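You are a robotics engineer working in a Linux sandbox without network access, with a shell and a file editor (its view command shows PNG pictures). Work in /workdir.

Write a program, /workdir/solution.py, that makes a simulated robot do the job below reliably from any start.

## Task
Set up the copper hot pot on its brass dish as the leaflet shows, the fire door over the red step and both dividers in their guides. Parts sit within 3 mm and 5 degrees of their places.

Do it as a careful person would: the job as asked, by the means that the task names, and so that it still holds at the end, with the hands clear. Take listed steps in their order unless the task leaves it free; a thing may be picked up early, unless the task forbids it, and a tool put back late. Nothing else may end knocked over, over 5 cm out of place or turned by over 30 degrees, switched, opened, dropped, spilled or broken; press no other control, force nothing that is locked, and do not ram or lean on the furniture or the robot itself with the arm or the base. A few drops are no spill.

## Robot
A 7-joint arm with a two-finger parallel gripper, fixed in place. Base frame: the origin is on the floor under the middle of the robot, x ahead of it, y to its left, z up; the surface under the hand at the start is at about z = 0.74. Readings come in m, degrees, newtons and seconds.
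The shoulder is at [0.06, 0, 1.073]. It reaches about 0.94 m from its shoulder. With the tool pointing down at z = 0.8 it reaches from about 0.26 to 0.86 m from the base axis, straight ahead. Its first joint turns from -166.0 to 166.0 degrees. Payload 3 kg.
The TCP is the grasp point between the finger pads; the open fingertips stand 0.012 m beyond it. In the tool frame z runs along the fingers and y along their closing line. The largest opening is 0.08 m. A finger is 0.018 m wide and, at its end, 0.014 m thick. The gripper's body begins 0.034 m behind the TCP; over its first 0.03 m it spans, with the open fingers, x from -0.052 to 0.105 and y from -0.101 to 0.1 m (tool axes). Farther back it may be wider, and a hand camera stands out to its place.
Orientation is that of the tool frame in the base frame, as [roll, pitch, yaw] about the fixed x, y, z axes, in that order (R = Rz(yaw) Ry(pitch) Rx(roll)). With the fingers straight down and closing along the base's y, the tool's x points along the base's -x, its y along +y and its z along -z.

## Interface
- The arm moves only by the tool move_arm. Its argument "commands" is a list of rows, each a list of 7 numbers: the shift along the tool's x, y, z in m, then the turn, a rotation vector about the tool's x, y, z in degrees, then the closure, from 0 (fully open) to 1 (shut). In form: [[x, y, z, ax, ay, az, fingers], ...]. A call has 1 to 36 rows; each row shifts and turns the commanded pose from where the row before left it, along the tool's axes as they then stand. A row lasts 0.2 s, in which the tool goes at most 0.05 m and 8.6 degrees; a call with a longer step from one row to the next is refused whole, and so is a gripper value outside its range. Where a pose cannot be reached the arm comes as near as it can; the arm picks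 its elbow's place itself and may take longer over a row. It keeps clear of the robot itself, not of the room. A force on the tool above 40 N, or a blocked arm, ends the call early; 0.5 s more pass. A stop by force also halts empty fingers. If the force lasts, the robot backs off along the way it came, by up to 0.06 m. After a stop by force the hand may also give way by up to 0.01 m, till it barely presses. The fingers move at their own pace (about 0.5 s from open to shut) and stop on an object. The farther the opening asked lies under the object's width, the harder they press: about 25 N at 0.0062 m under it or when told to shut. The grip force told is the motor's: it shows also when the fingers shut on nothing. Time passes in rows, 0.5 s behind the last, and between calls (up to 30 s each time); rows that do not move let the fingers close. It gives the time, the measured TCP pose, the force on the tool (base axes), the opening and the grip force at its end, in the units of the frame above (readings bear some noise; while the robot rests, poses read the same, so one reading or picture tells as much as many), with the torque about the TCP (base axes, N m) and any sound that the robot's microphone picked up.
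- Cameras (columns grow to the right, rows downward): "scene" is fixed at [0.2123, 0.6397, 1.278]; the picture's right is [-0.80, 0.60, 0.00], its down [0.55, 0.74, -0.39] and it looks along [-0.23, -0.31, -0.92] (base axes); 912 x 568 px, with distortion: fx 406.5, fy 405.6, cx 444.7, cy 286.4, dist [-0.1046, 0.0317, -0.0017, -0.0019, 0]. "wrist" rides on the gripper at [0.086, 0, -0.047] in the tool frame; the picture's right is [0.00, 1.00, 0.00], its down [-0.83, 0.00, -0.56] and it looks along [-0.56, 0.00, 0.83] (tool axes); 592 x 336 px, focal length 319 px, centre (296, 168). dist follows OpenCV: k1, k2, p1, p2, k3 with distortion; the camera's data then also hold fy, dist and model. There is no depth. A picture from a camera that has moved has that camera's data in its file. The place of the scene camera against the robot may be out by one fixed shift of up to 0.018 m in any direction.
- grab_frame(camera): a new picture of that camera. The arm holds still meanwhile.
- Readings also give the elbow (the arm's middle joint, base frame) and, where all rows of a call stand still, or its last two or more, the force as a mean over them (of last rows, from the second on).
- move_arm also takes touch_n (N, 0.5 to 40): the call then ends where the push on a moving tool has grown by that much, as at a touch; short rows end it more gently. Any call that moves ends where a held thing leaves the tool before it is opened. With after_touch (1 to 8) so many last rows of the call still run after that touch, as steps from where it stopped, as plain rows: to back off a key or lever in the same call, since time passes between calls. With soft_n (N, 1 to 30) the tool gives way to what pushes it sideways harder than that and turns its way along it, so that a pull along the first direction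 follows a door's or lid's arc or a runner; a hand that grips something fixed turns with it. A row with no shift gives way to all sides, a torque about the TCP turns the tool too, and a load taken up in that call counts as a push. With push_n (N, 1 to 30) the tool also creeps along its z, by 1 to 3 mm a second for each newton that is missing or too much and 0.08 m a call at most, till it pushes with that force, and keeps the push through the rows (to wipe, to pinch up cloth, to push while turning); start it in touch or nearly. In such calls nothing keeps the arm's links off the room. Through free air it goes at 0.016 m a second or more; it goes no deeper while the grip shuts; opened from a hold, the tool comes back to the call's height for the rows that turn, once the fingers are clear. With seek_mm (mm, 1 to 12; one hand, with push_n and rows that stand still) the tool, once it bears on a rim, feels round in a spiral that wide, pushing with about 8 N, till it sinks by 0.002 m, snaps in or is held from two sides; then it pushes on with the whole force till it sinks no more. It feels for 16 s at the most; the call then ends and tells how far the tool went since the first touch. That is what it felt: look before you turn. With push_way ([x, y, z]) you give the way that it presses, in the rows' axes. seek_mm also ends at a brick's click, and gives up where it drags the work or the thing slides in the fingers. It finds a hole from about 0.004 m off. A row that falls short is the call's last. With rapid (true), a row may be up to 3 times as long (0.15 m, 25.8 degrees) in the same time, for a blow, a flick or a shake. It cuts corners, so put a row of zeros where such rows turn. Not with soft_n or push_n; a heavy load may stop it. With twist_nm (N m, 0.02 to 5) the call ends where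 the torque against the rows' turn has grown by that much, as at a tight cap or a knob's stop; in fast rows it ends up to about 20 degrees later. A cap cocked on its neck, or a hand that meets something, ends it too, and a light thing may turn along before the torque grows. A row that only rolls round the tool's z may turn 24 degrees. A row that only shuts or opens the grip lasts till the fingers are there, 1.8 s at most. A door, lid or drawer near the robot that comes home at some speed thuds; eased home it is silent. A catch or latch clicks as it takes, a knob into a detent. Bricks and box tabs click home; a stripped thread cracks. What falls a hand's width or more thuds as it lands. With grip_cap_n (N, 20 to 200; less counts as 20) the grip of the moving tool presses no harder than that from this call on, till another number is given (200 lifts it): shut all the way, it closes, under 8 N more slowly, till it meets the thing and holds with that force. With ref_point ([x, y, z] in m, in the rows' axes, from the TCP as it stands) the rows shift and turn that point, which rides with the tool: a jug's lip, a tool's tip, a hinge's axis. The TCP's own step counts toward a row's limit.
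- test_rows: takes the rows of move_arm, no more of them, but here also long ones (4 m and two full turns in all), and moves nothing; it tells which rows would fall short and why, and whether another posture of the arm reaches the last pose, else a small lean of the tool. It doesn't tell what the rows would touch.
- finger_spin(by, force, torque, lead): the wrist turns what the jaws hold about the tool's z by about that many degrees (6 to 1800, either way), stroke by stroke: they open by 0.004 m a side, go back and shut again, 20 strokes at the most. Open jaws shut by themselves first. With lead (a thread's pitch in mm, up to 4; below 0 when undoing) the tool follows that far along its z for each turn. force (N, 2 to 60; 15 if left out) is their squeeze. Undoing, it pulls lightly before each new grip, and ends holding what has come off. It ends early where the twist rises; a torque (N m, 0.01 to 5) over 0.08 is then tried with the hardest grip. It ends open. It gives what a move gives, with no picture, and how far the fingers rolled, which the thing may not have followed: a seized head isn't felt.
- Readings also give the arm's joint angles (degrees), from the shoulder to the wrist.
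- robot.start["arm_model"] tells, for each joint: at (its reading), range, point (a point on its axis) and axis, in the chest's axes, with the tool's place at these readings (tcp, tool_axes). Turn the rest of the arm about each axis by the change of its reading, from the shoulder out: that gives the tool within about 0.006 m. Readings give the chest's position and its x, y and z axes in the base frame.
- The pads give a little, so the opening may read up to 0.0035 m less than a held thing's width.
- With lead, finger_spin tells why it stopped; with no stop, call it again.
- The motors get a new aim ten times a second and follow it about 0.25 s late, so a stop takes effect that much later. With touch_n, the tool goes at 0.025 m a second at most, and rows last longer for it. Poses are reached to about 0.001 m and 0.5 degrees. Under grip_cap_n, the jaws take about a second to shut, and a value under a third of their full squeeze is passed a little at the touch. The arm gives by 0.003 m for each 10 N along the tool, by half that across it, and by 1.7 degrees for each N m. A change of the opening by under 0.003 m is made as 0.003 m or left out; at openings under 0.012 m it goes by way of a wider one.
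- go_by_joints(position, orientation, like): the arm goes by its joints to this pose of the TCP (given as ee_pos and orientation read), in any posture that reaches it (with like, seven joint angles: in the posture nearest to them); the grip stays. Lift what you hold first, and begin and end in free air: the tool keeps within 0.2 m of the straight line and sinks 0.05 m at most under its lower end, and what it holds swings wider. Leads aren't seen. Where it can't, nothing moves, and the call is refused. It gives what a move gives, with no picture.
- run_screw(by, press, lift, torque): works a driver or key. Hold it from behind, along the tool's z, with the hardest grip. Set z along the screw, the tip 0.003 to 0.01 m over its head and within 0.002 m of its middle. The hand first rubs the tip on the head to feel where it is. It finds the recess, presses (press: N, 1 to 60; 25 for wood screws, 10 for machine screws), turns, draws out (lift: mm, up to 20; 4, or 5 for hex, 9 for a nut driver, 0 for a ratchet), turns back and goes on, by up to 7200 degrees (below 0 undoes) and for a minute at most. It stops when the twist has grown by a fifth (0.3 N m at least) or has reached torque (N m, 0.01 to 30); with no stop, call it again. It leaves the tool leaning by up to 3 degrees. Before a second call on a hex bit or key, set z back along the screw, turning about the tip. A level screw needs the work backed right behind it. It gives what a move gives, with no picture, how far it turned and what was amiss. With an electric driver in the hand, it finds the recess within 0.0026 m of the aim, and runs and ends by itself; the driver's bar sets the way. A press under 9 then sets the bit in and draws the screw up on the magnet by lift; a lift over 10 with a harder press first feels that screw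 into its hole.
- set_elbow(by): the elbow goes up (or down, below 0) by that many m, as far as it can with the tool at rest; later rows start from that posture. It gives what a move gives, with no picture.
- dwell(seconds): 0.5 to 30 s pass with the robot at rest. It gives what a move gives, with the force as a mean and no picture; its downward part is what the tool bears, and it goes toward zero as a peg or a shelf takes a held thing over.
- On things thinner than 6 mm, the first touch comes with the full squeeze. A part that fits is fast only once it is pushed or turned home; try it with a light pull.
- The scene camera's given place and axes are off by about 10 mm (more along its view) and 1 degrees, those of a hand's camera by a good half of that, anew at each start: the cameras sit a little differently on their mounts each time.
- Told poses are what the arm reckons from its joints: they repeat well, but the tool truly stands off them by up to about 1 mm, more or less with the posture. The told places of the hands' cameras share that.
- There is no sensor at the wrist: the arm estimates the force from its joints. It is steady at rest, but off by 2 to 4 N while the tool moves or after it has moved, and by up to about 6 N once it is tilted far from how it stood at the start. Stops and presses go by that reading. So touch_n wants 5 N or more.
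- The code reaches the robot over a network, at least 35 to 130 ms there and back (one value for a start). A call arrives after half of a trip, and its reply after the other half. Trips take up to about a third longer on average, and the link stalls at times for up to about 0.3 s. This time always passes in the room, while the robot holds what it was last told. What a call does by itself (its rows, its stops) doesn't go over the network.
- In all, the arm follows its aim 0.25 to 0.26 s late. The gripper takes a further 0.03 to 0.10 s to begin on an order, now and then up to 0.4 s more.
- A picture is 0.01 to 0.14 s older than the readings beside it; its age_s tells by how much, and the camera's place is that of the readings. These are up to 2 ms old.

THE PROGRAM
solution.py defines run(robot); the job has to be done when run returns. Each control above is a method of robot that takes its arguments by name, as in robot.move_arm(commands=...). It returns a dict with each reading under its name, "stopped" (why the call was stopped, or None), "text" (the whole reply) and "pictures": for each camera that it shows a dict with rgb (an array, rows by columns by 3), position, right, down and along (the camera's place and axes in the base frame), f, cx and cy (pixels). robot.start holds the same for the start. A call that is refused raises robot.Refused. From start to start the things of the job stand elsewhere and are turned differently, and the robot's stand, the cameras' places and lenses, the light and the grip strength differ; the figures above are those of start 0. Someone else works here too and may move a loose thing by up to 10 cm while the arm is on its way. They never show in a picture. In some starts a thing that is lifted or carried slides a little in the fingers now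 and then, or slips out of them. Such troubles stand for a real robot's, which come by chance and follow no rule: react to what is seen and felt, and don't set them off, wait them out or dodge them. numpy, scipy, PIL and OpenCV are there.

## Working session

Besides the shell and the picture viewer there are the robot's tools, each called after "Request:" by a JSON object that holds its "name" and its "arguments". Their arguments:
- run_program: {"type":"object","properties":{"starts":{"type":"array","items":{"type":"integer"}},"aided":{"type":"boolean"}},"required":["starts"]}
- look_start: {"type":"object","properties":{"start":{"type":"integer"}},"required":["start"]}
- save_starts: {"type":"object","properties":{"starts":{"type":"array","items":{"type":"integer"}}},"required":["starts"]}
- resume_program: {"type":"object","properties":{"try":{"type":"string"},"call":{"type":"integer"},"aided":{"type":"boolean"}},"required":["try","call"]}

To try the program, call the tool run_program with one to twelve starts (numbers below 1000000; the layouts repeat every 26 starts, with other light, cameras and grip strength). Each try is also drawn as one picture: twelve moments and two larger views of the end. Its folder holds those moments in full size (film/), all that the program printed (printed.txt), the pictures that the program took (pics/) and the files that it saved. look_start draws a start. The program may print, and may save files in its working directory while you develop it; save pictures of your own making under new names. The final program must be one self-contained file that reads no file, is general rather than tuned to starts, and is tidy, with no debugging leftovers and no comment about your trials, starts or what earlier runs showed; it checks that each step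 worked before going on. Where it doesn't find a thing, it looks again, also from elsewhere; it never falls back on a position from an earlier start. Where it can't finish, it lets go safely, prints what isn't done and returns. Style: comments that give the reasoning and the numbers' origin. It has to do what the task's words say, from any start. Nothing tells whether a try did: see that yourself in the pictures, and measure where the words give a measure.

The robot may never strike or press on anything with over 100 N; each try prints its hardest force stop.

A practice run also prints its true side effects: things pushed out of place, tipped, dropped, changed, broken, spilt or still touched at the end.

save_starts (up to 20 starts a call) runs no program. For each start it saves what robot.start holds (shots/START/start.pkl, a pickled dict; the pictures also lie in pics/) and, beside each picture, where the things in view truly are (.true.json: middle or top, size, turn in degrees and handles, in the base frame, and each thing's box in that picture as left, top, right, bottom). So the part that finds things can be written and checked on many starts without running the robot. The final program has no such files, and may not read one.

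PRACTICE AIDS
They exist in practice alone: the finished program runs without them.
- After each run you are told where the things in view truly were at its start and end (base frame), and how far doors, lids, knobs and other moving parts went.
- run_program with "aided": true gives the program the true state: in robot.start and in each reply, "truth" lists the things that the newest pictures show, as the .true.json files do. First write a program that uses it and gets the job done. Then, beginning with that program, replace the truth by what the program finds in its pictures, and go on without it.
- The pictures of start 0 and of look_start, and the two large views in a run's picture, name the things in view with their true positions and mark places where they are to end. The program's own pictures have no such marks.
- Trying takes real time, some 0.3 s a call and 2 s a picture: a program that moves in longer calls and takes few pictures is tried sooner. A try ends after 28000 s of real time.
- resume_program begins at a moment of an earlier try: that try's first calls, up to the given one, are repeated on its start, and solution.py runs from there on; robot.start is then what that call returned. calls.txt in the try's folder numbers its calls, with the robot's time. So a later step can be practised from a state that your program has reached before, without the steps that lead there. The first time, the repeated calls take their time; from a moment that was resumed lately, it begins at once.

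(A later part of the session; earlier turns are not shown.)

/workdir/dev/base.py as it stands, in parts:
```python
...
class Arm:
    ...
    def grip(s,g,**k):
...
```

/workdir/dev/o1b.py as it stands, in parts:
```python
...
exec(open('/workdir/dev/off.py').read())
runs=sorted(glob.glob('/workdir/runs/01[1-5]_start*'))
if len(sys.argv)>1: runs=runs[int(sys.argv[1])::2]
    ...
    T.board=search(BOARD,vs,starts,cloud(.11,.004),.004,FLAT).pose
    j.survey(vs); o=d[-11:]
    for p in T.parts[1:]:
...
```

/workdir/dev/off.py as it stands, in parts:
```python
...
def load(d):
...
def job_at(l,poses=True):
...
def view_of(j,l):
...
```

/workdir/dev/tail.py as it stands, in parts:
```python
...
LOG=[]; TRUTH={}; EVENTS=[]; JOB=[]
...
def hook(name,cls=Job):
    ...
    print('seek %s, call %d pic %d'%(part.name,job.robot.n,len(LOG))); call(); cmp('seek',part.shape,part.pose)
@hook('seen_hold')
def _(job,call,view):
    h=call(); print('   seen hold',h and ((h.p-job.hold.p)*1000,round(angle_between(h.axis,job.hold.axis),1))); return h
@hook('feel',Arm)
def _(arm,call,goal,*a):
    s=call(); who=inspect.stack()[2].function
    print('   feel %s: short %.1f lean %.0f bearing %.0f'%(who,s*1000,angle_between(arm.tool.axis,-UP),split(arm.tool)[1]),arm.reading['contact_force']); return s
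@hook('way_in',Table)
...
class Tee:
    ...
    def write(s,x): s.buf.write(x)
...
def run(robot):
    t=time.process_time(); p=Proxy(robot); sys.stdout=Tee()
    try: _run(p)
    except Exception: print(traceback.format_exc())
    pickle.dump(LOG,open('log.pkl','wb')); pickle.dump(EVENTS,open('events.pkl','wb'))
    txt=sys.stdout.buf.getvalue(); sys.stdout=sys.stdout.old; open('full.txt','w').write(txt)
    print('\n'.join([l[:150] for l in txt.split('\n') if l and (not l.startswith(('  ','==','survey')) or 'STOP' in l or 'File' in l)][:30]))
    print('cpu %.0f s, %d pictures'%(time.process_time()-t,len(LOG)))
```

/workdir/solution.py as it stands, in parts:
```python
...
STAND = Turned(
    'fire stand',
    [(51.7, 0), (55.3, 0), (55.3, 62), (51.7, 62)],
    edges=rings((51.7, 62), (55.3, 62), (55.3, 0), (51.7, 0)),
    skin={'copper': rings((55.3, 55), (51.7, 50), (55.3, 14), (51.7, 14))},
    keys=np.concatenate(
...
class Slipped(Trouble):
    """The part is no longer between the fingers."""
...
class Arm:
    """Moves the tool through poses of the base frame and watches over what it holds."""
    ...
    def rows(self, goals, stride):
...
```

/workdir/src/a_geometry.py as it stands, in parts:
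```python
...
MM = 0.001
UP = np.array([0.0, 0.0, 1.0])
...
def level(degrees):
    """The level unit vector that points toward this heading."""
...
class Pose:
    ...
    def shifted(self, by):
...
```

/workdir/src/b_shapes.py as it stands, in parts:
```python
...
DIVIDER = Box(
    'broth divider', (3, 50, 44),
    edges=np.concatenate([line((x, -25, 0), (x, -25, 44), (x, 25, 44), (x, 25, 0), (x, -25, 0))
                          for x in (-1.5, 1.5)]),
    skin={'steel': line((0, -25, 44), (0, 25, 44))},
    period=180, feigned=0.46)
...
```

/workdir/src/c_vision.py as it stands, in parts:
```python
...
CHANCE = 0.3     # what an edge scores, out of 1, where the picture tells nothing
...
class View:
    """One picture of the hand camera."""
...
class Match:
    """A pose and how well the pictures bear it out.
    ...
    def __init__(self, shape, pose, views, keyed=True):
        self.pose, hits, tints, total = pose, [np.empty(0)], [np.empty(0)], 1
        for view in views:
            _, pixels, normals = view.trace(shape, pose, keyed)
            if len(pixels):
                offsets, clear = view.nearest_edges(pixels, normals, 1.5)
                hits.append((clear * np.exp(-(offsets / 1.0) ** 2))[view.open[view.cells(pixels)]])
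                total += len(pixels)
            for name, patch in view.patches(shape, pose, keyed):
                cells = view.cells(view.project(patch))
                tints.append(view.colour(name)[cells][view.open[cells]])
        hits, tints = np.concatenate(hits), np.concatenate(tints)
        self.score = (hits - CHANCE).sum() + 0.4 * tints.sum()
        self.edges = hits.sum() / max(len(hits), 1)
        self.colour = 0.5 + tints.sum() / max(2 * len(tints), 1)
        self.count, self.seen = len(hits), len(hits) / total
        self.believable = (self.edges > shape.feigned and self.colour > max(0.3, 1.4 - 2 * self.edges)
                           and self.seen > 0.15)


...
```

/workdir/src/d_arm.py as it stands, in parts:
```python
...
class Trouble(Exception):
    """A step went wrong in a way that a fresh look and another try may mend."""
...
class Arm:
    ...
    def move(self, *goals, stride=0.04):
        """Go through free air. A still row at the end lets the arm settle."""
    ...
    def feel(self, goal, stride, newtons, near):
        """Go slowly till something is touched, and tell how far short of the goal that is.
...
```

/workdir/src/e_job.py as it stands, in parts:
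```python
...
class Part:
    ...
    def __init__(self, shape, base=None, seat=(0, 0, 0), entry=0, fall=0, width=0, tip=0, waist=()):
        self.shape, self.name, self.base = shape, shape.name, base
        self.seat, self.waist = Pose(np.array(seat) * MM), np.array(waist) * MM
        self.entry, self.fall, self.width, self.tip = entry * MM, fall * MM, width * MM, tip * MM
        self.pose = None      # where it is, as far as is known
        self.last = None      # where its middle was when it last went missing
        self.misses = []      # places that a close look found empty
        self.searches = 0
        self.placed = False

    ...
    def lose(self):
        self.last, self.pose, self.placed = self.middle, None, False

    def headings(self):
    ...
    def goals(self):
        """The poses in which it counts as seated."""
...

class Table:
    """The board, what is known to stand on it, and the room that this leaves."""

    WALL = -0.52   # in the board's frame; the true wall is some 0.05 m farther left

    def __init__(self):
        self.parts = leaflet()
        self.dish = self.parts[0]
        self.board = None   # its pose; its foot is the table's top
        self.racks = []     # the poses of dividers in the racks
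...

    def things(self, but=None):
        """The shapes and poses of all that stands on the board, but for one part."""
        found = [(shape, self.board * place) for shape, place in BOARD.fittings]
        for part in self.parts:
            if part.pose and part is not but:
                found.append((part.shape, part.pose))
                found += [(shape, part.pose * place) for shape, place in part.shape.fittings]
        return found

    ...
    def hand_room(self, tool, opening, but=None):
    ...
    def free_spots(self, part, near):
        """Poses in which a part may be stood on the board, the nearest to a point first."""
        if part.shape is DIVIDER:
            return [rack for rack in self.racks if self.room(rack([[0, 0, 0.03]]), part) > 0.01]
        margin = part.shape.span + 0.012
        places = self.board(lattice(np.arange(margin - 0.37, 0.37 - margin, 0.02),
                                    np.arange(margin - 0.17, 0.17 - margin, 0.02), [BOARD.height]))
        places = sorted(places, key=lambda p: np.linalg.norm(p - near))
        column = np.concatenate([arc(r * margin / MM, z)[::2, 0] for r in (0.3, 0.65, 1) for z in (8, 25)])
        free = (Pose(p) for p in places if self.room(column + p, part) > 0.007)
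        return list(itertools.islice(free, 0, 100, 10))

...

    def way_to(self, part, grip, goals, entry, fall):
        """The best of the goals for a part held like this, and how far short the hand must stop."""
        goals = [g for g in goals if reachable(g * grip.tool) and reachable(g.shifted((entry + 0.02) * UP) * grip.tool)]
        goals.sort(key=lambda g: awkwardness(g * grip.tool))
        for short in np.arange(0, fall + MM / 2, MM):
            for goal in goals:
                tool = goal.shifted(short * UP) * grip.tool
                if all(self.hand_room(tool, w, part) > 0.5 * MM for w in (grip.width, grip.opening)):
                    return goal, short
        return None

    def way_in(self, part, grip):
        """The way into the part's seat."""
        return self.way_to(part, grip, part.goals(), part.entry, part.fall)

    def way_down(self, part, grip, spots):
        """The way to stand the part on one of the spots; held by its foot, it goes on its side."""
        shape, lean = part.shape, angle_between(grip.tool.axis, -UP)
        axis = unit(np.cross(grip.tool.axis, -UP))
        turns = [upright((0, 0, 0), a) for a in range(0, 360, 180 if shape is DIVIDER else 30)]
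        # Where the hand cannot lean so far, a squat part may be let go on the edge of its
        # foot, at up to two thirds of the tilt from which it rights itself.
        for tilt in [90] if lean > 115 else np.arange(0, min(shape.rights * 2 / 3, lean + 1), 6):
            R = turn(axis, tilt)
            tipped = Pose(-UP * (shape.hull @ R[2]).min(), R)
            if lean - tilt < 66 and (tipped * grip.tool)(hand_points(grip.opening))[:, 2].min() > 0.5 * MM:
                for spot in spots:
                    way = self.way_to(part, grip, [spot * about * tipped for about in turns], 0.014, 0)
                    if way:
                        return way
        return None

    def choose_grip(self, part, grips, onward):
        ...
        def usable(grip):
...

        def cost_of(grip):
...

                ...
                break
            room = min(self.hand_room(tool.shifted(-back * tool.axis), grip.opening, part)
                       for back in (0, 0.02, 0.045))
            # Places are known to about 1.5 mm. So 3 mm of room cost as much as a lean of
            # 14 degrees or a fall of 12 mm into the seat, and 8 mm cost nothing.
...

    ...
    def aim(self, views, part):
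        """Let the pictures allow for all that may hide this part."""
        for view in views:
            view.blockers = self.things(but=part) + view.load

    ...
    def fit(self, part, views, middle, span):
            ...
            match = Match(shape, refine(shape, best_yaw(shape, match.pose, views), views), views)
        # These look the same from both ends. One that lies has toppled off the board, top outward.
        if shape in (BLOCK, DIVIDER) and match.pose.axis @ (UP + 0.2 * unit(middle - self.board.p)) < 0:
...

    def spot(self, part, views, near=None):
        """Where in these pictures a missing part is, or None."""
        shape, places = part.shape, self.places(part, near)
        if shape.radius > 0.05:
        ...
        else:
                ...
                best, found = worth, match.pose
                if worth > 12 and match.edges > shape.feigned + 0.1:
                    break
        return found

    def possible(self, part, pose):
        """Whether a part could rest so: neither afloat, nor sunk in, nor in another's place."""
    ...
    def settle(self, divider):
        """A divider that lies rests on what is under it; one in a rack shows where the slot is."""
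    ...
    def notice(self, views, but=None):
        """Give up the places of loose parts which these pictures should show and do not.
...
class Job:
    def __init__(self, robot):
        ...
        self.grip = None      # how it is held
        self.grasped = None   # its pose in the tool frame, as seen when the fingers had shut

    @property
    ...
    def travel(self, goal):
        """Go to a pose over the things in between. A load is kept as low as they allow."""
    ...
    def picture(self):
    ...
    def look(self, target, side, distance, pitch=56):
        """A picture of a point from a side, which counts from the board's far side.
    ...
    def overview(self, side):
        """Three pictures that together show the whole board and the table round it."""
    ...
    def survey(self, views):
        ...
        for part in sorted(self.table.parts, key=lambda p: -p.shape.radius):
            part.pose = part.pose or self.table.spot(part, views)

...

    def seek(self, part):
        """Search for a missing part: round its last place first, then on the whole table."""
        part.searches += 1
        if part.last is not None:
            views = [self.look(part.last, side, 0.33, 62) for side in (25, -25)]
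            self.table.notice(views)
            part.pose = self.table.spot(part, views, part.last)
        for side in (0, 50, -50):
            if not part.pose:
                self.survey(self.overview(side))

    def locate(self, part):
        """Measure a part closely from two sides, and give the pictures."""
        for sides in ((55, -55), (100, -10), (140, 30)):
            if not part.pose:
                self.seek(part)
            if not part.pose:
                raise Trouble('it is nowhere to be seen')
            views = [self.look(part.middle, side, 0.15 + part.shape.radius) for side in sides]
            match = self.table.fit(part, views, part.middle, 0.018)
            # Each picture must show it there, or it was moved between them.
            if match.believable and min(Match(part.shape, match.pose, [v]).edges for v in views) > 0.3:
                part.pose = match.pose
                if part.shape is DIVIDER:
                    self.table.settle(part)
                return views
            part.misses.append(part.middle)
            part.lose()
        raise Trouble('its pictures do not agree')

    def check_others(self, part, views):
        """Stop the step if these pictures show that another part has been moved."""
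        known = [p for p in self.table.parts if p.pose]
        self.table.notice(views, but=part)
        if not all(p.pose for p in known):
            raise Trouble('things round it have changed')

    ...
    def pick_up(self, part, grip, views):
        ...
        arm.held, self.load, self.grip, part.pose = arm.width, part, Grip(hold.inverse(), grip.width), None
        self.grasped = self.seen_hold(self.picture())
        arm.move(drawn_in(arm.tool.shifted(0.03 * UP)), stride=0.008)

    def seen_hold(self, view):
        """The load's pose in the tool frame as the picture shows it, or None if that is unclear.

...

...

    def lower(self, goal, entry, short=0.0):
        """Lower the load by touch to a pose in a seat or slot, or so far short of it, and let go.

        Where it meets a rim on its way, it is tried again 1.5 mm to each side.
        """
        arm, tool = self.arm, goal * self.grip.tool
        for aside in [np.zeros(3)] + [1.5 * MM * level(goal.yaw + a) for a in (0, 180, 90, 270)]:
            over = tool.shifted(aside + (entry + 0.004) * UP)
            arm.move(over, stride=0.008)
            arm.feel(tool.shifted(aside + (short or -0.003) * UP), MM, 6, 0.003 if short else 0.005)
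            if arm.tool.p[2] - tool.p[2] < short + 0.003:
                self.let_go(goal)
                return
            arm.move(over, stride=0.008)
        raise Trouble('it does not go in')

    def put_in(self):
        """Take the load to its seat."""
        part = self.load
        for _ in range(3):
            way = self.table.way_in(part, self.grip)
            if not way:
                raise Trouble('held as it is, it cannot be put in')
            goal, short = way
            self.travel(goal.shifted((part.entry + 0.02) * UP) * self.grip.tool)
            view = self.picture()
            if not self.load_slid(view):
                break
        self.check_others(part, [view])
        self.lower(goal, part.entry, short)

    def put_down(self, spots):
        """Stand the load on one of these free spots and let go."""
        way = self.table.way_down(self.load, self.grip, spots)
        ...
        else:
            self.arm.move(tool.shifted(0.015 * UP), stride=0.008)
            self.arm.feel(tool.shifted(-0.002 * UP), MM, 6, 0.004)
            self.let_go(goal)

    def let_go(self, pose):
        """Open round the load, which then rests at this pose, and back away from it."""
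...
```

```bash
cd /workdir && cp -r src dev/src_v2 && python3 - <<'EOF'
import re
p='/workdir/src/e_job.py'; s=open(p).read()
def rep(a,b):
    global s
    assert s.count(a)==1,(s.count(a),a)
    s=s.replace(a,b)

# --- no in-hand fit
i=s.index('    def seen_hold('); j=s.index('    def put_down(')
s=s[:i]+'''    def lower(self, goal, entry, short=0.0):
        """Lower the load by touch to a pose in a seat or slot, or so far short of it, and let go.

        Where it meets a rim on its way, it is tried again 1.5 mm to each side. If it is past
        the rim and gets no deeper from any side, it has slid down in the fingers and is home.
        """
        arm, tool = self.arm, goal * self.grip.tool
        asides = [np.zeros(3)] + [1.5 * MM * level(goal.yaw + a) for a in (0, 180, 90, 270)]
        over, stops = entry + 0.004, []
        for aside in asides:
            arm.feel(tool.shifted(aside + over * UP), 0.004, 12, 0.002)
            arm.feel(tool.shifted(aside + (short or -0.003) * UP), MM, 6, 0.003 if short else 0.005)
            stops.append(arm.tool.p[2] - tool.p[2])
            slid = len(stops) == len(asides) and stops[-1] < min(entry - 0.003, min(stops) + 0.002)
            if stops[-1] < short + 0.003 or slid:
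                self.let_go(goal)
                return
            over = max(entry, stops[-1]) + 0.004
            arm.move(tool.shifted(aside + over * UP), stride=0.008)
        raise Trouble('it does not go in')

    def put_in(self):
        """Take the load to its seat."""
        part = self.load
        way = self.table.way_in(part, self.grip)
        if not way:
            raise Trouble('held as it is, it cannot be put in')
        goal, short = way
        self.travel(goal.shifted((part.entry + 0.02) * UP) * self.grip.tool)
        self.check_others(part, [self.picture()])
        self.lower(goal, part.entry, short)

'''+s[j:]
rep("        self.grasped = self.seen_hold(self.picture())\n","")
rep("        self.grasped = None   # its pose in the tool frame, as seen when the fingers had shut\n","")
rep("""            self.arm.move(tool.shifted(0.015 * UP), stride=0.008)
            self.arm.feel(tool.shifted(-0.002 * UP), MM, 6, 0.004)
""","""            self.arm.feel(tool.shifted(0.006 * UP), 0.004, 12, 0.002)
            self.arm.feel(tool.shifted(-0.002 * UP), MM, 6, 0.004)
""")

# --- room on the way down
rep('''    def way_to(self, part, grip, goals, entry, fall):
        """The best of the goals for a part held like this, and how far short the hand must stop."""
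''','''    def way_to(self, part, grip, goals, entry, fall, spare):
        """The best of the goals for a part held like this, and how far short the hand must stop.

        On its way down there the hand must pass all things with so much to spare.
        """
''')
rep('''                if all(self.hand_room(tool, w, part) > 0.5 * MM for w in (grip.width, grip.opening)):
''','''                if (all(self.hand_room(tool, w, part) > 0.5 * MM for w in (grip.width, grip.opening))
                        and all(self.hand_room(tool.shifted(rise * UP), grip.opening, part) > spare
                                for rise in (0.02, 0.045, 0.07))):
''')
rep("part.goals(), part.entry, part.fall)","part.goals(), part.entry, part.fall, 0.0)")
rep("for about in turns], 0.014, 0)","for about in turns], 0.014, 0, 0.012)")
rep("for r in (0.3, 0.65, 1) for z in (8, 25)])","for r in (0.3, 0.65, 1)\n                                 for z in (8, 25, 60, 90, 110, 122)])")
rep('''            room = min(self.hand_room(tool.shifted(-back * tool.axis), grip.opening, part)
                       for back in (0, 0.02, 0.045))
''','''            # The hand comes down, then in along its fingers, and leaves straight up.
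            room = min(self.hand_room(tool.shifted(rise * UP - back * tool.axis), grip.opening, part)
                       for back, rise in ((0, 0), (0.02, 0), (0.045, 0), (0.045, 0.04), (0, 0.03), (0, 0.07)))
''')

# --- searching
rep('''        # These look the same from both ends.''','''        if part.last is not None:
            covered = self.covered(part, match.pose, views)
            match.believable &= covered < match.score / 3
        # These look the same from both ends.''')
rep('''    def spot(self, part, views, near=None):
        """Where in these pictures a missing part is, or None."""
''','''    def covered(self, part, pose, views):
        """How much of the other parts' score a part at this pose would hide.

        Where they show right through it, its edges are only borrowed from them.
        """
        total = 0
        for other in self.parts:
            if other.pose and other is not part:
                for sign, extra in ((1, []), (-1, [(part.shape, pose)])):
                    for view in views:
                        view.blockers = self.things(but=(part, other)) + view.load + extra
                    total += sign * Match(other.shape, other.pose, views).score
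        self.aim(views, part)
        return total

    def spot(self, part, views, near=None):
        """The likeliest pose of a missing part in these pictures, or None, and what that is worth."""
''')
rep('''    def things(self, but=None):
        """The shapes and poses of all that stands on the board, but for one part."""''','''    def things(self, *but):
        """The shapes and poses of all that stands on the board, but for these parts."""''')
rep("if part.pose and part is not but:\n                found","if part.pose and part not in but:\n                found")
rep("self.things(but=(part, other))","self.things(part, other)")
rep("self.things(but=part)","self.things(part)")
rep('''                if worth > 12 and match.edges > shape.feigned + 0.1:
                    break
        return found
''','''                if worth > SURE:
                    break
        return found, best
''')
rep("part.pose = part.pose or self.table.spot(part, views)","part.pose = part.pose or self.table.spot(part, views)[0]")
i=s.index('    def seek('); j=s.index('    def check_others(')
s=s[:i]+'''    def seek(self, part):
        """Search for a missing part: round its last place first, then on the whole table."""
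        table, pose, worth = self.table, None, 0
        part.searches += 1
        if part.last is not None:
            views = [self.look(part.last, side, 0.33, 62) for side in (25, -25)]
            table.notice(views)
            pose, worth = table.spot(part, views, part.last)
        for side in (0, 50, -50):
            if worth > SURE or (pose and side):
                break
            views = self.overview(side)
            table.notice(views)
            pose, worth = max((pose, worth), table.spot(part, views), key=lambda find: find[1])
        part.pose = pose

    def locate(self, part):
        """Measure a part closely from two sides, and give the pictures."""
        for sides in ((55, -55), (100, -10), (140, 30)):
            if not part.pose:
                self.seek(part)
            if not part.pose:
                raise Trouble('it is nowhere to be seen')
            views = [self.look(part.middle, side, 0.15 + part.shape.radius) for side in sides]
            match = self.table.fit(part, views, part.middle, 0.018)
            # Each picture must show it there, or it was moved between them.
            if match.believable and min(Match(part.shape, match.pose, [v]).edges for v in views) > 0.3:
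                part.pose, part.searches = match.pose, 0
                if part.shape is DIVIDER:
                    self.table.settle(part)
                return views
            part.misses.append(part.middle)
            part.lose()
        raise Trouble('its pictures do not agree')

'''+s[j:]
rep('''        self.searches = 0
''','''        self.searches = 0     # since it was last seen closely
''')
rep('''        self.last, self.pose, self.placed = self.middle, None, False
''','''        if self.last is None or not self.searches:
            self.last = self.middle
        self.pose, self.placed = None, False
''')
rep('''class Table:
''','''SURE = 25   # a find that is worth more needs no comparing with others


class Table:
''')
open(p,'w').write(s)

p='/workdir/dev/tail.py'; s=open(p).read()
i=s.index("@hook('seen_hold')"); j=s.index("@hook('feel',Arm)")
s=s[:i]+s[j:]
rep("    print('   feel %s:","    if a[1]<10 or s>.002: print('   feel %s:")
open(p,'w').write(s)
EOF
sed -i 's/    if l\[.load.\]: j.load=\(.*\); j.hold=Pose(\*l\[.load.\]\[1:\])/    j.table.racks=[j.table.board*r for r in RACKS]\n    if l["load"]: j.load=\1; j.grip=Grip(Pose(*l["load"][1:]).inverse(),0.04)/' dev/off.py && sed -n 17,24p dev/off.py
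cat > dev/o7.py <<'EOF'
exec(open('/workdir/dev/off.py').read())
def trial(run,ids,name,near,true):
    L=load('/workdir/runs/'+run)
    l=L[ids[0]]; j=job_at(l); T=j.table
    part=next(p for p in T.parts if p.name==name); part.pose=None; part.last=np.array(near if near is not None else true)
    vs=[view_of(j,L[i]) for i in ids]
    old=T.fit
    def fit(*a):
        m=old(*a); print('    ',(m.pose(part.shape.middle)-true)*1000,'tilt %.0f score %.0f e %.2f c %.2f n %d seen %.2f worth %.1f cov %.0f'%(m.pose.tilt,m.score,m.edges,m.colour,m.count,m.seen,m.score*(m.edges-CHANCE),T.covered(part,m.pose,vs)),m.believable,T.possible(part,m.pose)); return m
    T.fit=fit
    print(run,ids,near); t=time.time(); r=T.spot(part,vs,None if near is None else np.array(near)); print('  %.0fs'%(time.time()-t))
if __name__=='__main__':
  F=np.array([-0.098, 0.583, 0.773])
  trial('018_start159',(78,79),'flue pipe',[.2,.55,.752],F)
  trial('018_start159',(82,83),'flue pipe',[.258,.588,.9],F)
  trial('018_start159',(86,87),'flue pipe',[.258,.67,.9],F)
  trial('018_start176',(85,86),'flue pipe',[.48,.54,.93],np.array([0.48, 0.549, 0.932]))
  trial('017_start150',(13,14),'fuel holder',[.3,.51,.752],np.array([0.277,0.538,0.777]))
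EOF
python3 dev/o7.py
```

```text
    for p,(n,pose,placed) in zip(j.parts,l['parts']):
        if pose is not None and (poses or p is j.dish): p.pose=Pose(*pose); p.placed=placed
    j.table.racks=[j.table.board*r for r in RACKS]
    if l["load"]: j.load=next(p for p in j.parts if p.name==l['load'][0] and not p.pose); j.grip=Grip(Pose(*l["load"][1:]).inverse(),0.04)
    return j
def view_of(j,l):
    v=View(l['pic'],l['w'],j.optics); v.blockers=[(p.shape,p.pose) for p in j.parts if p.placed]; v.load=[(j.load.shape,v.tool*j.hold)] if j.load else []; return v
def truth(ls,name,near):
018_start159 (78, 79) [0.2, 0.55, 0.752]
     [355.1  76.4 152.3] tilt 53 score 6 e 0.82 c 0.50 n 11 seen 0.04 worth 3.0 cov 0 False True
     [341.   10.8 131.7] tilt 130 score 61 e 0.45 c 1.00 n 170 seen 0.58 worth 9.3 cov 8 True True
     [356.1   5.5 135.9] tilt 126 score 67 e 0.52 c 0.95 n 183 seen 0.59 worth 14.5 cov 10 True True
     [339.   84.9  49.4] tilt 0 score 0 e 0.00 c 0.50 n 0 seen 0.00 worth -0.0 cov 0 False True
     [325.4  16.3 131.7] tilt 130 score 61 e 0.45 c 1.00 n 180 seen 0.60 worth 9.1 cov 6 True True
     [338.7   8.5 135.1] tilt 128 score 54 e 0.41 c 0.98 n 191 seen 0.62 worth 6.1 cov 8 False True
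     [351.7   7.2  22.5] tilt 146 score 57 e 0.36 c 0.89 n 287 seen 1.00 worth 3.6 cov 18 False True
     [313.3  22.5  19.6] tilt 125 score 46 e 0.31 c 0.89 n 298 seen 1.00 worth 0.5 cov 45 False True
     [363.7   6.2  23. ] tilt 146 score 44 e 0.35 c 0.86 n 282 seen 1.00 worth 2.3 cov 5 False True
  45s
018_start159 (82, 83) [0.258, 0.588, 0.9]
     [355.8  89.8 151.7] tilt 45 score 116 e 0.54 c 0.82 n 330 seen 1.00 worth 28.3 cov 102 False True
     [393.9  52.  149.1] tilt 146 score 58 e 0.36 c 0.88 n 304 seen 1.00 worth 3.3 cov 59 False True
     [351.2 100.4 152. ] tilt 126 score 72 e 0.39 c 0.89 n 305 seen 1.00 worth 6.8 cov 76 False True
     [330.1  64.1 147. ] tilt 60 score 58 e 0.33 c 0.93 n 324 seen 1.00 worth 1.9 cov 73 False True
     [351.8  86.2 155.2] tilt 45 score 97 e 0.49 c 0.81 n 332 seen 1.00 worth 18.2 cov 99 False True
     [359.3 -10.2 128. ] tilt 61 score 82 e 0.41 c 0.91 n 332 seen 1.00 worth 9.2 cov 19 False True
     [349.1  -6.  120.7] tilt 62 score 73 e 0.41 c 0.82 n 332 seen 1.00 worth 8.1 cov 23 False True
     [377.   46.9 154.6] tilt 14 score 77 e 0.41 c 0.93 n 278 seen 1.00 worth 8.7 cov 86 False True
     [320.7  47.6 140.3] tilt 62 score 54 e 0.34 c 0.89 n 312 seen 1.00 worth 2.1 cov 42 False True
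  47s
018_start159 (86, 87) [0.258, 0.67, 0.9]
     [364.9  76.  157.4] tilt 27 score 75 e 0.48 c 0.90 n 246 seen 1.00 worth 13.5 cov 102 False True
     [393.8  54.8 155.4] tilt 147 score 53 e 0.33 c 0.91 n 304 seen 1.00 worth 1.8 cov 61 False True
     [351.2 211.7   1.5] tilt 59 score 50 e 0.88 c 0.50 n 87 seen 0.99 worth 28.9 cov 0 True True
  14s
018_start176 (85, 86) [0.48, 0.54, 0.93]
     [-1.5 -0.6 -0.7] tilt 73 score 131 e 0.54 c 1.00 n 317 seen 1.00 worth 31.9 cov 26 True True
  5s
017_start150 (13, 14) [0.3, 0.51, 0.752]
     [198.7  -8.5   0.6] tilt 128 score 27 e 0.59 c 0.00 n 177 seen 0.99 worth 7.9 cov 56 False True
     [-0.2 -0.8  0.4] tilt 128 score 80 e 0.62 c 0.83 n 177 seen 0.99 worth 25.6 cov -6 True True
  4s
```

```bash
cd /workdir && python3 - <<'EOF'
p='/workdir/src/c_vision.py'; s=open(p).read()
a="""                           and self.seen > 0.15)"""
assert a in s
s=s.replace(a,"""                           and self.seen > 0.15 and len(tints) >= 8)""")
open(p,'w').write(s)
EOF
cat > dev/o8.py <<'EOF'
exec(open('/workdir/dev/off.py').read())
res=collections.defaultdict(list)
for d in sorted(glob.glob('/workdir/runs/01[5-8]_start*')):
    L=load(d)
    for i in range(len(L)-2):
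        if L[i]['name']=='locate' and L[i+1]['name']=='locate' and L[i-1]['name']!='locate' and L[i+2]['name']!='seek':
            j=job_at(L[i+2]); T=j.table
            k=next((k for k,(n,pose,placed) in enumerate(L[i]['parts']) if not placed),None)
            part=T.parts[k]
            if not part.pose: continue
            vs=[View(l['pic'],l['w'],j.optics) for l in L[i:i+2]]; T.aim(vs,part)
            m=Match(part.shape,part.pose,vs); c=T.covered(part,part.pose,vs)
            res[part.name,part.placed].append('%.0f/%.0f%s'%(c,m.score,'' if m.believable else '!'))
for k in sorted(res): print(k,' '.join(res[k]))
EOF
python3 dev/o8.py
```

```text
('brass dish', True) 0/162
('broth divider', True) 8/48 5/52 6/49 3/56 5/61 3/68 10/58 5/69 11/57 5/65
('burner ring', False) 6/-79! 0/156 0/147 0/147
('burner ring', True) -113/114 -129/147 -117/153 -114/147 -116/164 -92/157
('copper pot', True) -569/428 -580/476 -553/484 -547/525 -587/506 -463/528
('fire stand', True) -95/288 -97/300 -87/338 -77/344 -78/374 -70/385
('flue pipe', False) 3/79
('flue pipe', True) -25/131 -23/148 -8/143 3/158
('fuel block', False) 0/109 -41/66 0/124
('fuel block', True) -50/63 -51/87 -45/82 -48/93 -52/97 -49/100 -44/100
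('fuel holder', False) 0/141 0/135 0/158 0/173 0/153 0/137 0/146 0/149 0/147 0/151 0/147 0/146 0/144 0/150 0/173 0/160 0/172 0/168 0/171 0/168 0/173 0/161 0/172 0/161 0/175 0/163 0/164 0/179 0/160
('fuel holder', True) -39/149 -42/174 -38/155 -37/186 -30/191 -34/197 -31/174
('ring lid', True) -190/478 -178/447 -175/475 -187/436 -159/534
```

```bash
cd /workdir && sed -i "s#01\[1-5\]_start#01[1-8]_start#; s#    j.survey(vs)#    T.racks=[T.board*r for r in RACKS]; j.survey(vs)#" dev/o1b.py && (python3 dev/o1b.py 0 > /tmp/o0.txt 2>&1 & python3 dev/o1b.py 1 > /tmp/o1.txt 2>&1; wait; cat /tmp/o0.txt /tmp/o1.txt | cut -c1-150)
```

```text
011_start26 51(vider) 15s
011_start28 53(vider) 36(vider) 14s
011_start30 42(vider) 14s
011_start32 33(vider) 22s
011_start34 48(vider) 14s
011_start36 | fuel holder err 2 tilt 10/0 49(vider) 20s
012_start38 56(vider) 15s
012_start41 59(vider) 16s
012_start43 46(vider) 15s
012_start45 38(vider) 18s
012_start48 50(vider) 14s
012_start50 13s
013_start39 14s
014_start62 39(vider) 14s
014_start70 51(vider) 15s
015_start70 54(vider) 16s
015_start98 58(vider) 14s
Traceback (most recent call last):
  File "/workdir/dev/o1b.py", line 14, in <module>
    t=truth(ls,p.name,p.middle); e=np.linalg.norm(p.middle-t['centre'])*1000
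                                                           ~^^^^^^^^^^
TypeError: 'NoneType' object is not subscriptable
011_start27 58(vider) 14s
011_start29 44(vider) 14s
011_start31 56(vider) 13s
011_start33 33(vider) 21s
011_start35 44(vider) 16s
011_start37 52(vider) 14s
012_start40 42(vider) 18s
012_start42 51(vider) 15s
012_start44 42(vider) 15s
012_start47 59(vider) 13s
012_start49 47(vider) 19s
012_start51 47(vider) 16s
013_start46 13s
014_start65 14s
015_start62 38(vider) 14s
015_start72 49(vider) 13s
Traceback (most recent call last):
  File "/workdir/dev/o1b.py", line 14, in <module>
    t=truth(ls,p.name,p.middle); e=np.linalg.norm(p.middle-t['centre'])*1000
                                                           ~^^^^^^^^^^
TypeError: 'NoneType' object is not subscriptable
```

```bash
cd /workdir && cat > dev/drops.py <<'EOF'
# practice only: let go of parts in mid-carry, to exercise the recovery
DROP={'fuel holder':.4,'fuel block':.4,'burner ring':.4,'fire stand':.3,'copper pot':.2,'broth divider':.25,'ring lid':.3,'flue pipe':.5,'damper cap':.5}
RNG=[]; DONE=set()
_send=Arm.send
def send(arm,rows,**o):
    job=JOB and JOB[0]
    if job and job.load and arm.held and not o and inspect.stack()[2].function=='travel' and job.load not in DONE:
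        if not RNG: RNG.append(np.random.default_rng(int(abs(LOG[0]['pic']['rgb'].astype(int).sum()))))
        DONE.add(job.load)
        if RNG[0].random()<DROP[job.load.name]:
            k=int(RNG[0].integers(1,len(rows))); _send(arm,rows[:k]); arm.held=None
            _send(arm,[[0.]*6+[0.]]) if job.load.shape is not STAND and job.load.shape is not DIVIDER else _send(arm,[[0.]*6+[.7]])
            print('DROP %s at row %d/%d, foot %.0f mm up, %.0f mm from dish'%(job.load.name,k,len(rows),1000*((arm.tool*job.hold).p[2]-job.table.top),1000*np.linalg.norm((arm.tool.p-job.table.dish.middle)[:2])))
            raise Slipped('it slipped out of the fingers')
    return _send(arm,rows,**o)
Arm.send=send
EOF
cat > dev/build.sh <<'EOF'
#!/bin/bash
cd /workdir; cat src/[0a-z]_*.py > solution.py
if [ "$1" = drops ]; then sed '/^#DROPS/r dev/drops.py' dev/tail.py >> solution.py
elif [ "$1" != final ]; then cat dev/tail.py >> solution.py; fi
python3 -m py_compile solution.py && wc -l solution.py
EOF
sed -i 's/\]\[:30\]))/][:24]))/' dev/tail.py; dev/build.sh drops; (python3 dev/o6.py 0 > /tmp/o0.txt 2>&1 & python3 dev/o6.py 1 > /tmp/o1.txt 2>&1; wait; cat /tmp/o0.txt /tmp/o1.txt | cut -c1-200)
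```

```text
1723 solution.py
 0 lder 1°/0/8 lock 16°/0/14 ring 0°/0/9 tand 1°/0/25  pot 0°/0/81 ider 0°/0/20 ider 0°/0/23  lid 25°/0/21 pipe 0°/0/30  cap 8°/0/13 1s
 2 lder 0°/0/5 lock 21°/0/16 ring 2°/0/8 tand 1°/0/43  pot 0°/0/80 ider 0°/0/14 ider 0°/0/22  lid 1°/0/8 pipe 0°/0/26  cap 1°/0/14 1s
 4 lder 7°/0/9 lock 1°/1/18 ring 0°/0/9 tand 9°/0/39  pot 0°/0/80 ider 0°/0/18 ider 0°/0/23  lid 0°/0/28 pipe 0°/0/29  cap 1°/0/14 2s
 6 lder 2°/0/8 lock 21°/0/17 ring 1°/0/9 tand 0°/0/29  pot 0°/0/79 ider 0°/0/23 ider 0°/0/23  lid 24°/0/28 pipe 0°/0/7  cap 4°/0/8 1s
 8 lder 2°/0/8 lock 3°/1/17 ring 2°/0/9 tand 0°/0/38  pot 0°/0/80 ider 0°/0/20 ider 0°/0/23  lid 40°/0/11 pipe 0°/0/24  cap 2°/0/14 1s
10 lder 1°/0/9 [fuel block regrip] ring 1°/0/9 tand 11°/0/47  pot 0°/0/80 ider 0°/0/20 ider 0°/0/23  lid 1°/0/27 pipe 0°/0/34  cap 9°/0/11 2s
12 lder 2°/0/8 lock 1°/1/18 ring 0°/0/10 tand 0°/0/26  pot 8°/0/81 ider 0°/0/20 ider 0°/0/23  lid 0°/0/27 pipe 0°/0/34  cap 19°/0/14 1s
14 lder 1°/0/10 lock 23°/1/10 ring 1°/0/9 tand 0°/0/43  pot 0°/0/81 ider 0°/0/18 ider 0°/0/23  lid 1°/0/19 pipe 0°/0/29  cap 3°/0/10 2s
16 lder 1°/0/3 lock 22°/1/13 ring 1°/0/10 tand 0°/0/26  pot 0°/0/81 ider 8°/3/6 ider 0°/0/19  lid 0°/0/20 pipe 0°/0/24  cap 1°/0/15 2s
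18 lder 1°/0/8 lock 29°/1/15 ring 1°/0/10 tand 0°/0/35  pot 0°/0/80 ider 0°/0/5 ider 16°/2/23  lid 32°/0/27 pipe 0°/0/24  cap 1°/0/14 1s
20 lder 1°/0/9 lock 0°/1/18 ring 0°/0/9 tand 0°/0/38  pot 0°/0/81 ider 0°/0/20 ider 0°/0/23  lid 0°/0/28 pipe 0°/0/29  cap 1°/0/14 2s
22 lder 2°/0/8 lock 9°/0/13 ring 0°/0/9 tand 9°/0/40  pot 0°/0/80 ider 0°/0/21 ider 0°/0/23  lid 0°/0/27 pipe 0°/0/35  cap 2°/0/14 1s
24 lder 1°/0/8 lock 0°/1/12 ring 0°/0/9 tand 0°/0/40  pot 0°/0/80 ider 0°/0/23 ider 0°/0/23  lid 26°/0/26 pipe 0°/0/6  cap 1°/0/15 1s
 1 lder 1°/0/9 lock 1°/1/17 ring 0°/0/9 tand 10°/0/45  pot 0°/0/81 ider 0°/0/19 ider 0°/0/23  lid 0°/0/27 pipe 0°/0/27  cap 1°/0/15 2s
 3 lder 2°/0/9 lock 0°/1/20 ring 0°/0/10 tand 11°/0/36  pot 0°/0/81 ider 0°/0/5 ider 0°/0/22  lid 17°/0/10 pipe 0°/0/24  cap 9°/0/10 2s
 5 lder 1°/0/6 lock 0°/1/8 ring 0°/0/10 tand 0°/0/25  pot 0°/0/80 ider 0°/0/23 ider 0°/0/23  lid 32°/0/27 pipe 3°/0/27  cap 8°/0/8 2s
 7 lder 26°/0/8 lock 29°/1/14 ring 2°/0/8 tand 1°/0/27  pot 0°/0/80 ider 0°/0/2 ider 0°/0/20  lid 9°/0/27 pipe 0°/0/23  cap 10°/0/9 2s
 9 lder 2°/0/8 lock 1°/1/18 ring 1°/0/9 tand 0°/0/25  pot 0°/0/81 ider 0°/0/23 ider 0°/0/23  lid 16°/0/14 pipe 0°/0/27  cap 3°/0/8 2s
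11 lder 1°/0/9 lock 25°/1/9 ring 0°/0/9 tand 0°/0/36  pot 0°/0/80 ider 0°/0/23 ider 0°/0/23  lid 0°/0/27 pipe 0°/0/24  cap 1°/0/13 1s
13 lder 1°/0/5 lock 0°/1/17 ring 0°/0/10 tand 0°/0/25  pot 0°/0/80 ider 8°/11/4 ider 0°/0/19  lid 40°/0/12 pipe 0°/0/24  cap 0°/0/15 2s
15 lder 9°/0/9 lock 1°/1/18 ring 1°/0/9 tand 9°/0/36  pot 0°/0/81 ider 0°/0/23 ider 0°/0/23  lid 1°/0/27 pipe 0°/0/36  cap 2°/0/7 2s
17 lder 1°/0/8 lock 1°/1/17 ring 17°/0/9 tand 0°/0/43  pot 0°/0/80 ider 0°/0/20 ider 0°/0/23  lid 16°/0/24 pipe 0°/0/33  cap 1°/0/15 1s
19 lder 1°/0/8 lock 1°/1/15 ring 0°/0/9 tand 7°/0/41  pot 8°/0/81 ider 0°/0/23 ider 0°/0/23  lid 0°/0/27 pipe 0°/0/6  cap 17°/0/13 1s
21 lder 1°/0/9 lock 8°/0/12 ring 0°/0/9 tand 0°/0/43  pot 0°/0/80 ider 0°/0/23 ider 0°/0/23  lid 0°/0/14 pipe 0°/0/2  cap 14°/0/15 2s
23 lder 2°/0/9 lock 1°/1/20 ring 0°/0/9 tand 0°/0/42  pot 0°/0/80 ider 0°/0/20 ider 0°/0/23  lid 16°/0/28 pipe 0°/0/34  cap 11°/0/8 1s
25 lder 0°/0/9 lock 0°/1/18 ring 1°/0/9 tand 0°/0/17  pot 0°/0/80 ider 0°/0/9 ider 0°/0/23  lid 0°/0/28 pipe 0°/0/24  cap 14°/0/16 1s
```

Request:
{"name": "run_program", "arguments": {"starts": [160,161,165,166], "aided": true}}

```text
start 160: the program ran to its end; ended at 999 s after 207 calls; force stops 0; side effects: none; picture: runs/019_start160/film.png
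truly, at the start (base frame, m): fuel holder middle [0.356, 0.499, 0.763], turned -131.0 degrees; fuel block middle [0.252, 0.475, 0.766], turned 120.0 degrees; burner ring middle [0.641, 0.274, 0.765], turned -164.0 degrees; fire stand middle [0.2, 0.591, 0.78], turned -46.0 degrees; copper pot middle [0.439, 0.609, 0.803], turned -45.0 degrees; broth divider middle [0.638, 0.154, 0.774], turned -45.0 degrees; broth divider middle [0.694, 0.098, 0.774], turned -45.0 degrees; ring lid middle [0.812, 0.212, 0.77], turned 136.0 degrees; flue pipe middle [0.578, 0.152, 0.783], turned -55.0 degrees; damper cap middle [0.483, 0.241, 0.766], turned 164.0 degrees; bamboo board middle [0.556, 0.398, 0.752], turned -45.0 degrees; brass dish middle [0.588, 0.43, 0.76], turned -45.0 degrees
truly, at the end (base frame, m): fuel holder middle [0.589, 0.43, 0.768], turned -146.0 degrees; fuel block middle [0.59, 0.431, 0.775], turned 75.0 degrees; burner ring middle [0.589, 0.429, 0.784], turned -149.0 degrees; fire stand middle [0.467, 0.424, 0.807], turned 9.0 degrees; copper pot middle [0.439, 0.609, 0.803], turned -45.0 degrees; broth divider middle [0.638, 0.154, 0.774], turned -45.0 degrees; broth divider middle [0.694, 0.098, 0.774], turned -45.0 degrees; ring lid middle [0.812, 0.212, 0.77], turned 136.0 degrees; flue pipe middle [0.578, 0.152, 0.783], turned -55.0 degrees; damper cap middle [0.483, 0.241, 0.766], turned 164.0 degrees; bamboo board middle [0.556, 0.398, 0.752], turned -45.0 degrees
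DROP fire stand at row 13/21, foot 83 mm up, 102 mm from dish
fire stand: it slipped out of the fingers
seek fire stand, call 91 pic 30
fire stand: it is nowhere to be seen
seek fire stand, call 114 pic 41
fire stand: it is nowhere to be seen
seek fire stand, call 137 pic 52
fire stand: it is nowhere to be seen
seek fire stand, call 160 pic 63
fire stand: it is nowhere to be seen
seek fire stand, call 183 pic 74
fire stand: it is nowhere to be seen
Not done. Not in place: fire stand, copper pot, broth divider, broth divider, ring lid, flue pipe, damper cap
cpu 881 s, 85 pictures

start 161: the program ran to its end; ended at 929 s after 235 calls; force stops 0; side effects: none; picture: runs/019_start161/film.png
truly, at the start (base frame, m): fuel holder middle [0.062, 0.555, 0.763], turned 0.0 degrees; fuel block middle [0.115, 0.486, 0.754], turned 19.0 degrees; burner ring middle [0.222, 0.514, 0.765], turned 147.0 degrees; fire stand middle [-0.046, 0.567, 0.783], turned 0.0 degrees; copper pot middle [0.03, 0.741, 0.803], turned 0.0 degrees; broth divider middle [0.492, 0.56, 0.774], turned 0.0 degrees; broth divider middle [0.572, 0.56, 0.774], turned 0.0 degrees; ring lid middle [0.539, 0.723, 0.77], turned -70.0 degrees; flue pipe middle [0.388, 0.486, 0.772], turned 161.0 degrees; damper cap middle [0.324, 0.59, 0.766], turned -21.0 degrees; bamboo board middle [0.262, 0.675, 0.752], turned 0.0 degrees; brass dish middle [0.262, 0.72, 0.76], turned 0.0 degrees
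truly, at the end (base frame, m): fuel holder middle [0.262, 0.72, 0.768], turned -44.0 degrees; fuel block middle [0.262, 0.721, 0.775], turned 55.0 degrees; burner ring middle [0.262, 0.722, 0.784], turned -167.0 degrees; fire stand middle [0.149, 0.669, 0.812], turned -9.0 degrees; copper pot middle [0.03, 0.741, 0.803], turned 0.0 degrees; broth divider middle [0.492, 0.56, 0.774], turned 0.0 degrees; broth divider middle [0.572, 0.56, 0.774], turned 0.0 degrees; ring lid middle [0.539, 0.723, 0.77], turned -70.0 degrees; flue pipe middle [0.388, 0.486, 0.772], turned 161.0 degrees; damper cap middle [0.324, 0.59, 0.766], turned -21.0 degrees; bamboo board middle [0.262, 0.675, 0.752], turned 0.0 degrees; brass dish middle [0.262, 0.72, 0.76], turned 0.0 degrees
DROP fuel block at row 4/15, foot 40 mm up, 207 mm from dish
fuel block: it slipped out of the fingers
seek fuel block, call 51 pic 18
   [call 66 t=150] STOP stopped in row 8: the held thing left the tool; the commanded pose is  at [0.1955, 0.6165, 0.8222]
fuel block: it slipped out of the fingers
seek fuel block, call 67 pic 23
DROP burner ring at row 7/12, foot 51 mm up, 70 mm from dish
burner ring: it slipped out of the fingers
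seek burner ring, call 104 pic 34
   [call 145 t=332] STOP stopped in row 12: the held thing left the tool; the commanded pose is at [0.2124, 0.6979, 0.885]
fire stand: it slipped out of the fingers
seek fire stand, call 146 pic 48
seek fire stand, call 160 pic 55
seek fire stand, call 174 pic 62
fire stand: it is nowhere to be seen
seek fire stand, call 197 pic 73
seek fire stand, call 211 pic 80
fire stand: it is nowhere to be seen
Not done. Not in place: fire stand, copper pot, broth divider, broth divider, ring lid, flue pipe, damper cap
cpu 722 s, 91 pictures

start 165: the program ran to its end; ended at 805 s after 364 calls; force stops 0; side effects: none; picture: runs/019_start165/film.png
truly, at the start (base frame, m): fuel holder middle [0.062, 0.555, 0.763], turned 0.0 degrees; fuel block middle [0.145, 0.515, 0.766], turned 5.0 degrees; burner ring middle [0.216, 0.576, 0.765], turned 65.0 degrees; fire stand middle [-0.073, 0.559, 0.783], turned 88.0 degrees; copper pot middle [0.03, 0.741, 0.803], turned 0.0 degrees; broth divider middle [0.492, 0.56, 0.774], turned 0.0 degrees; broth divider middle [0.572, 0.56, 0.774], turned 0.0 degrees; ring lid middle [0.46, 0.733, 0.77], turned 93.0 degrees; flue pipe middle [0.338, 0.561, 0.783], turned -28.0 degrees; damper cap middle [0.302, 0.489, 0.757], turned 11.0 degrees; bamboo board middle [0.262, 0.675, 0.752], turned 0.0 degrees; brass dish middle [0.262, 0.72, 0.76], turned 0.0 degrees
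truly, at the end (base frame, m): fuel block middle [0.263, 0.721, 0.775], turned 97.0 degrees; burner ring middle [0.263, 0.721, 0.784], turned 52.0 degrees; copper pot middle [0.263, 0.721, 0.862], turned -2.0 degrees; broth divider middle [0.442, 0.594, 0.753], turned -86.0 degrees; broth divider middle [0.572, 0.56, 0.774], turned 0.0 degrees; ring lid middle [-0.004, 0.729, 0.77], turned 155.0 degrees; flue pipe middle [0.338, 0.561, 0.783], turned -28.0 degrees; damper cap middle [0.188, 0.54, 0.766], turned 13.0 degrees; brass dish middle [0.262, 0.72, 0.76], turned 0.0 degrees; bamboo board middle [0.262, 0.675, 0.752], turned 0.0 degrees; hot pot leaflet middle [-0.009, 1.036, 0.873], turned 17.0 degrees
DROP fuel block at row 5/13, foot 40 mm up, 141 mm from dish
fuel block: it slipped out of the fingers
seek fuel block, call 51 pic 18
   [call 145 t=322] STOP stopped in row 5: the held thing left the tool; the commanded pose is  at [0.4923, 0.5598, 0.8278]
broth divider: it slipped out of the fingers
seek broth divider, call 146 pic 47
DROP broth divider at row 5/19, foot 50 mm up, 200 mm from dish
broth divider: it slipped out of the fingers
seek broth divider, call 169 pic 55
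make_room broth divider, call 177 pic 59
put_down ring lid, call 187
make_room broth divider, call 196 pic 64
put_down ring lid, call 206
make_room broth divider, call 215 pic 69
put_down ring lid, call 225
make_room broth divider, call 234 pic 74
put_down ring lid, call 244
make_room broth divider, call 253 pic 79
put_down ring lid, call 263
make_room broth divider, call 272 pic 84
put_down ring lid, call 282
make_room broth divider, call 291 pic 89
put_down ring lid, call 301
make_room broth divider, call 310 pic 94
cpu 98 s, 107 pictures

start 166: the program ran to its end; ended at 752 s after 327 calls; force stops 0; side effects: none; picture: runs/019_start166/film.png
truly, at the start (base frame, m): fuel holder middle [0.295, 0.49, 0.763], turned -45.0 degrees; fuel block middle [0.41, 0.262, 0.758], turned -46.0 degrees; burner ring middle [0.369, 0.351, 0.765], turned -45.0 degrees; fire stand middle [0.179, 0.592, 0.781], turned -167.0 degrees; copper pot middle [0.404, 0.644, 0.803], turned -45.0 degrees; broth divider middle [0.602, 0.189, 0.774], turned -45.0 degrees; broth divider middle [0.659, 0.133, 0.774], turned -45.0 degrees; ring lid middle [0.759, 0.271, 0.77], turned -15.0 degrees; flue pipe middle [0.527, 0.233, 0.783], turned 80.0 degrees; damper cap middle [0.503, 0.326, 0.766], turned -114.0 degrees
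truly, at the end (base frame, m): fire stand middle [0.552, 0.466, 0.788], turned -44.0 degrees; copper pot middle [0.553, 0.466, 0.862], turned -43.0 degrees; ring lid middle [0.553, 0.467, 0.887], turned 16.0 degrees; flue pipe middle [0.553, 0.466, 0.934], turned 96.0 degrees; damper cap middle [0.553, 0.466, 0.973], turned -106.0 degrees; brass dish middle [0.553, 0.465, 0.76], turned -45.0 degrees; bamboo board middle [0.521, 0.433, 0.752], turned -45.0 degrees
DROP fuel holder at row 9/14, foot 41 mm up, 71 mm from dish
fuel holder: it slipped out of the fingers
seek fuel holder, call 33 pic 13
put_down fuel block, call 67
DROP fuel block at row 17/23, foot 51 mm up, 164 mm from dish
fuel block: it slipped out of the fingers
seek fuel block, call 70 pic 24
   [call 125 t=272] STOP stopped in row 4: the held thing left the tool; the commanded pose is  at [0.2679, 0.5677, 0.8675]
fire stand: it slipped out of the fingers
seek fire stand, call 126 pic 41
   [call 218 t=493] STOP stopped in row 7: the held thing left the tool; the commanded pose is  at [0.5916, 0.5046, 0.9054]
broth divider: it slipped out of the fingers
seek broth divider, call 219 pic 65
DROP damper cap at row 7/18, foot 147 mm up, 93 mm from dish
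damper cap: it slipped out of the fingers
seek damper cap, call 287 pic 87
   [call 301 t=697] STOP stopped in row 4: the held thing left the tool; the commanded pose is  at [0.4888, 0.2836, 0.8084]
damper cap: it slipped out of the fingers
seek damper cap, call 302 pic 92
The hot pot is set up.
cpu 125 s, 100 pictures
```

```bash
cd /workdir && python3 dev/m.py 3 0.8 019_start160:30,31,33 019_start161:48,49,54 019_start165:47,57,58 019_start166:41,65,66; grep -n -A12 'slipped out' runs/019_start165/full.txt | sed -n '14,60p' | cut -c1-150; grep -A8 'divider: it slipped\|stand: it slipped' runs/019_start166/full.txt | cut -c1-150
```

```text
--
73:broth divider: it slipped out of the fingers
74-== broth divider  call 146 pic 47 t=324
75-seek broth divider, call 146 pic 47
76-   seek     broth divider err [ 0.8 -0.4 -1.2] tilt 5.3/7 yaw -0.5/0.0
77-   locate   broth divider err [ 1.  -0.1 -1.4] tilt 5.1/7 yaw 0.1/0.0 e0.60 c0.98 s0.99
78-   grip width 3 part lean 0 world lean 5 room 21.8
79-   feel pick_up: short 0.8 lean 5 bearing 38 [-1.0, 0.2, 0.0]
80-   fall 0
81-DROP broth divider at row 5/19, foot 50 mm up, 200 mm from dish
82:broth divider: it slipped out of the fingers
83-== broth divider  call 169 pic 55 t=376
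84-seek broth divider, call 169 pic 55
85-   seek     broth divider err [ 0.4 -0.5  0. ] tilt 90.0/90 yaw -1.1/-105.0
86-   locate   broth divider err [0.7 0.1 0.6] tilt 89.5/90 yaw -0.1/-105.0 e0.33 c0.94 s0.99
87-make_room broth divider, call 177 pic 59
88-   locate   ring lid      err [ 0.6 -0.7 -0.7] tilt 0.3/0 e0.82 c0.96 s1.00
89-   grip width 52 part lean 16 world lean 16 room 10.0
90-   feel pick_up: short 0.7 lean 16 bearing -18 [-0.5, -0.1, 1.7]
91-put_down ring lid, call 187
92-   feel put_down: short 2.5 lean 16 bearing 8 [0.7, -0.1, 1.4]
93-== broth divider  call 192 pic 62 t=429
94-   locate   broth divider err [0.4 0.2 0.6] tilt 89.9/90 yaw -0.8/-87.0 e0.34 c0.94 s0.99
fire stand: it slipped out of the fingers
== fire stand  call 126 pic 41 t=274
seek fire stand, call 126 pic 41
   seek     fire stand    err [ 0.4 -1.3 -0.4] tilt 0.2/0 yaw -157.6/-158.0
   locate   fire stand    err [ 0.6 -1.1 -0.4] tilt 0.2/0 yaw -157.7/-158.0 e0.67 c0.90 s1.00
   grip width 4 part lean 0 world lean 0 room 20.9
   feel pick_up: short 1.0 lean 1 bearing 13 [0.2, 0.3, 0.8]
   fall 0
   feel lower: short 3.8 lean 0 bearing 148 [0.1, 1.4, -0.6]
--
broth divider: it slipped out of the fingers
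== broth divider  call 219 pic 65 t=495
seek broth divider, call 219 pic 65
   seek     broth divider err [-0.2 -1.4 -0.2] tilt 1.7/0 yaw -43.6/-43.0
   locate   broth divider err [-0.4 -1.5 -0.7] tilt 0.2/0 yaw -43.2/-43.0 e0.75 c0.98 s0.99
   off place [ 0.1  2.  -0. ] tilt 0.2 rel dish [-1.4 56.  70.2]
== ring lid  call 233 pic 72 t=551
   locate   ring lid      err [-1.  -1.7  0.2] tilt 0.1/0 e0.88 c1.00 s1.00
   grip width 52 part lean 0 world lean 0 room 28.0
```

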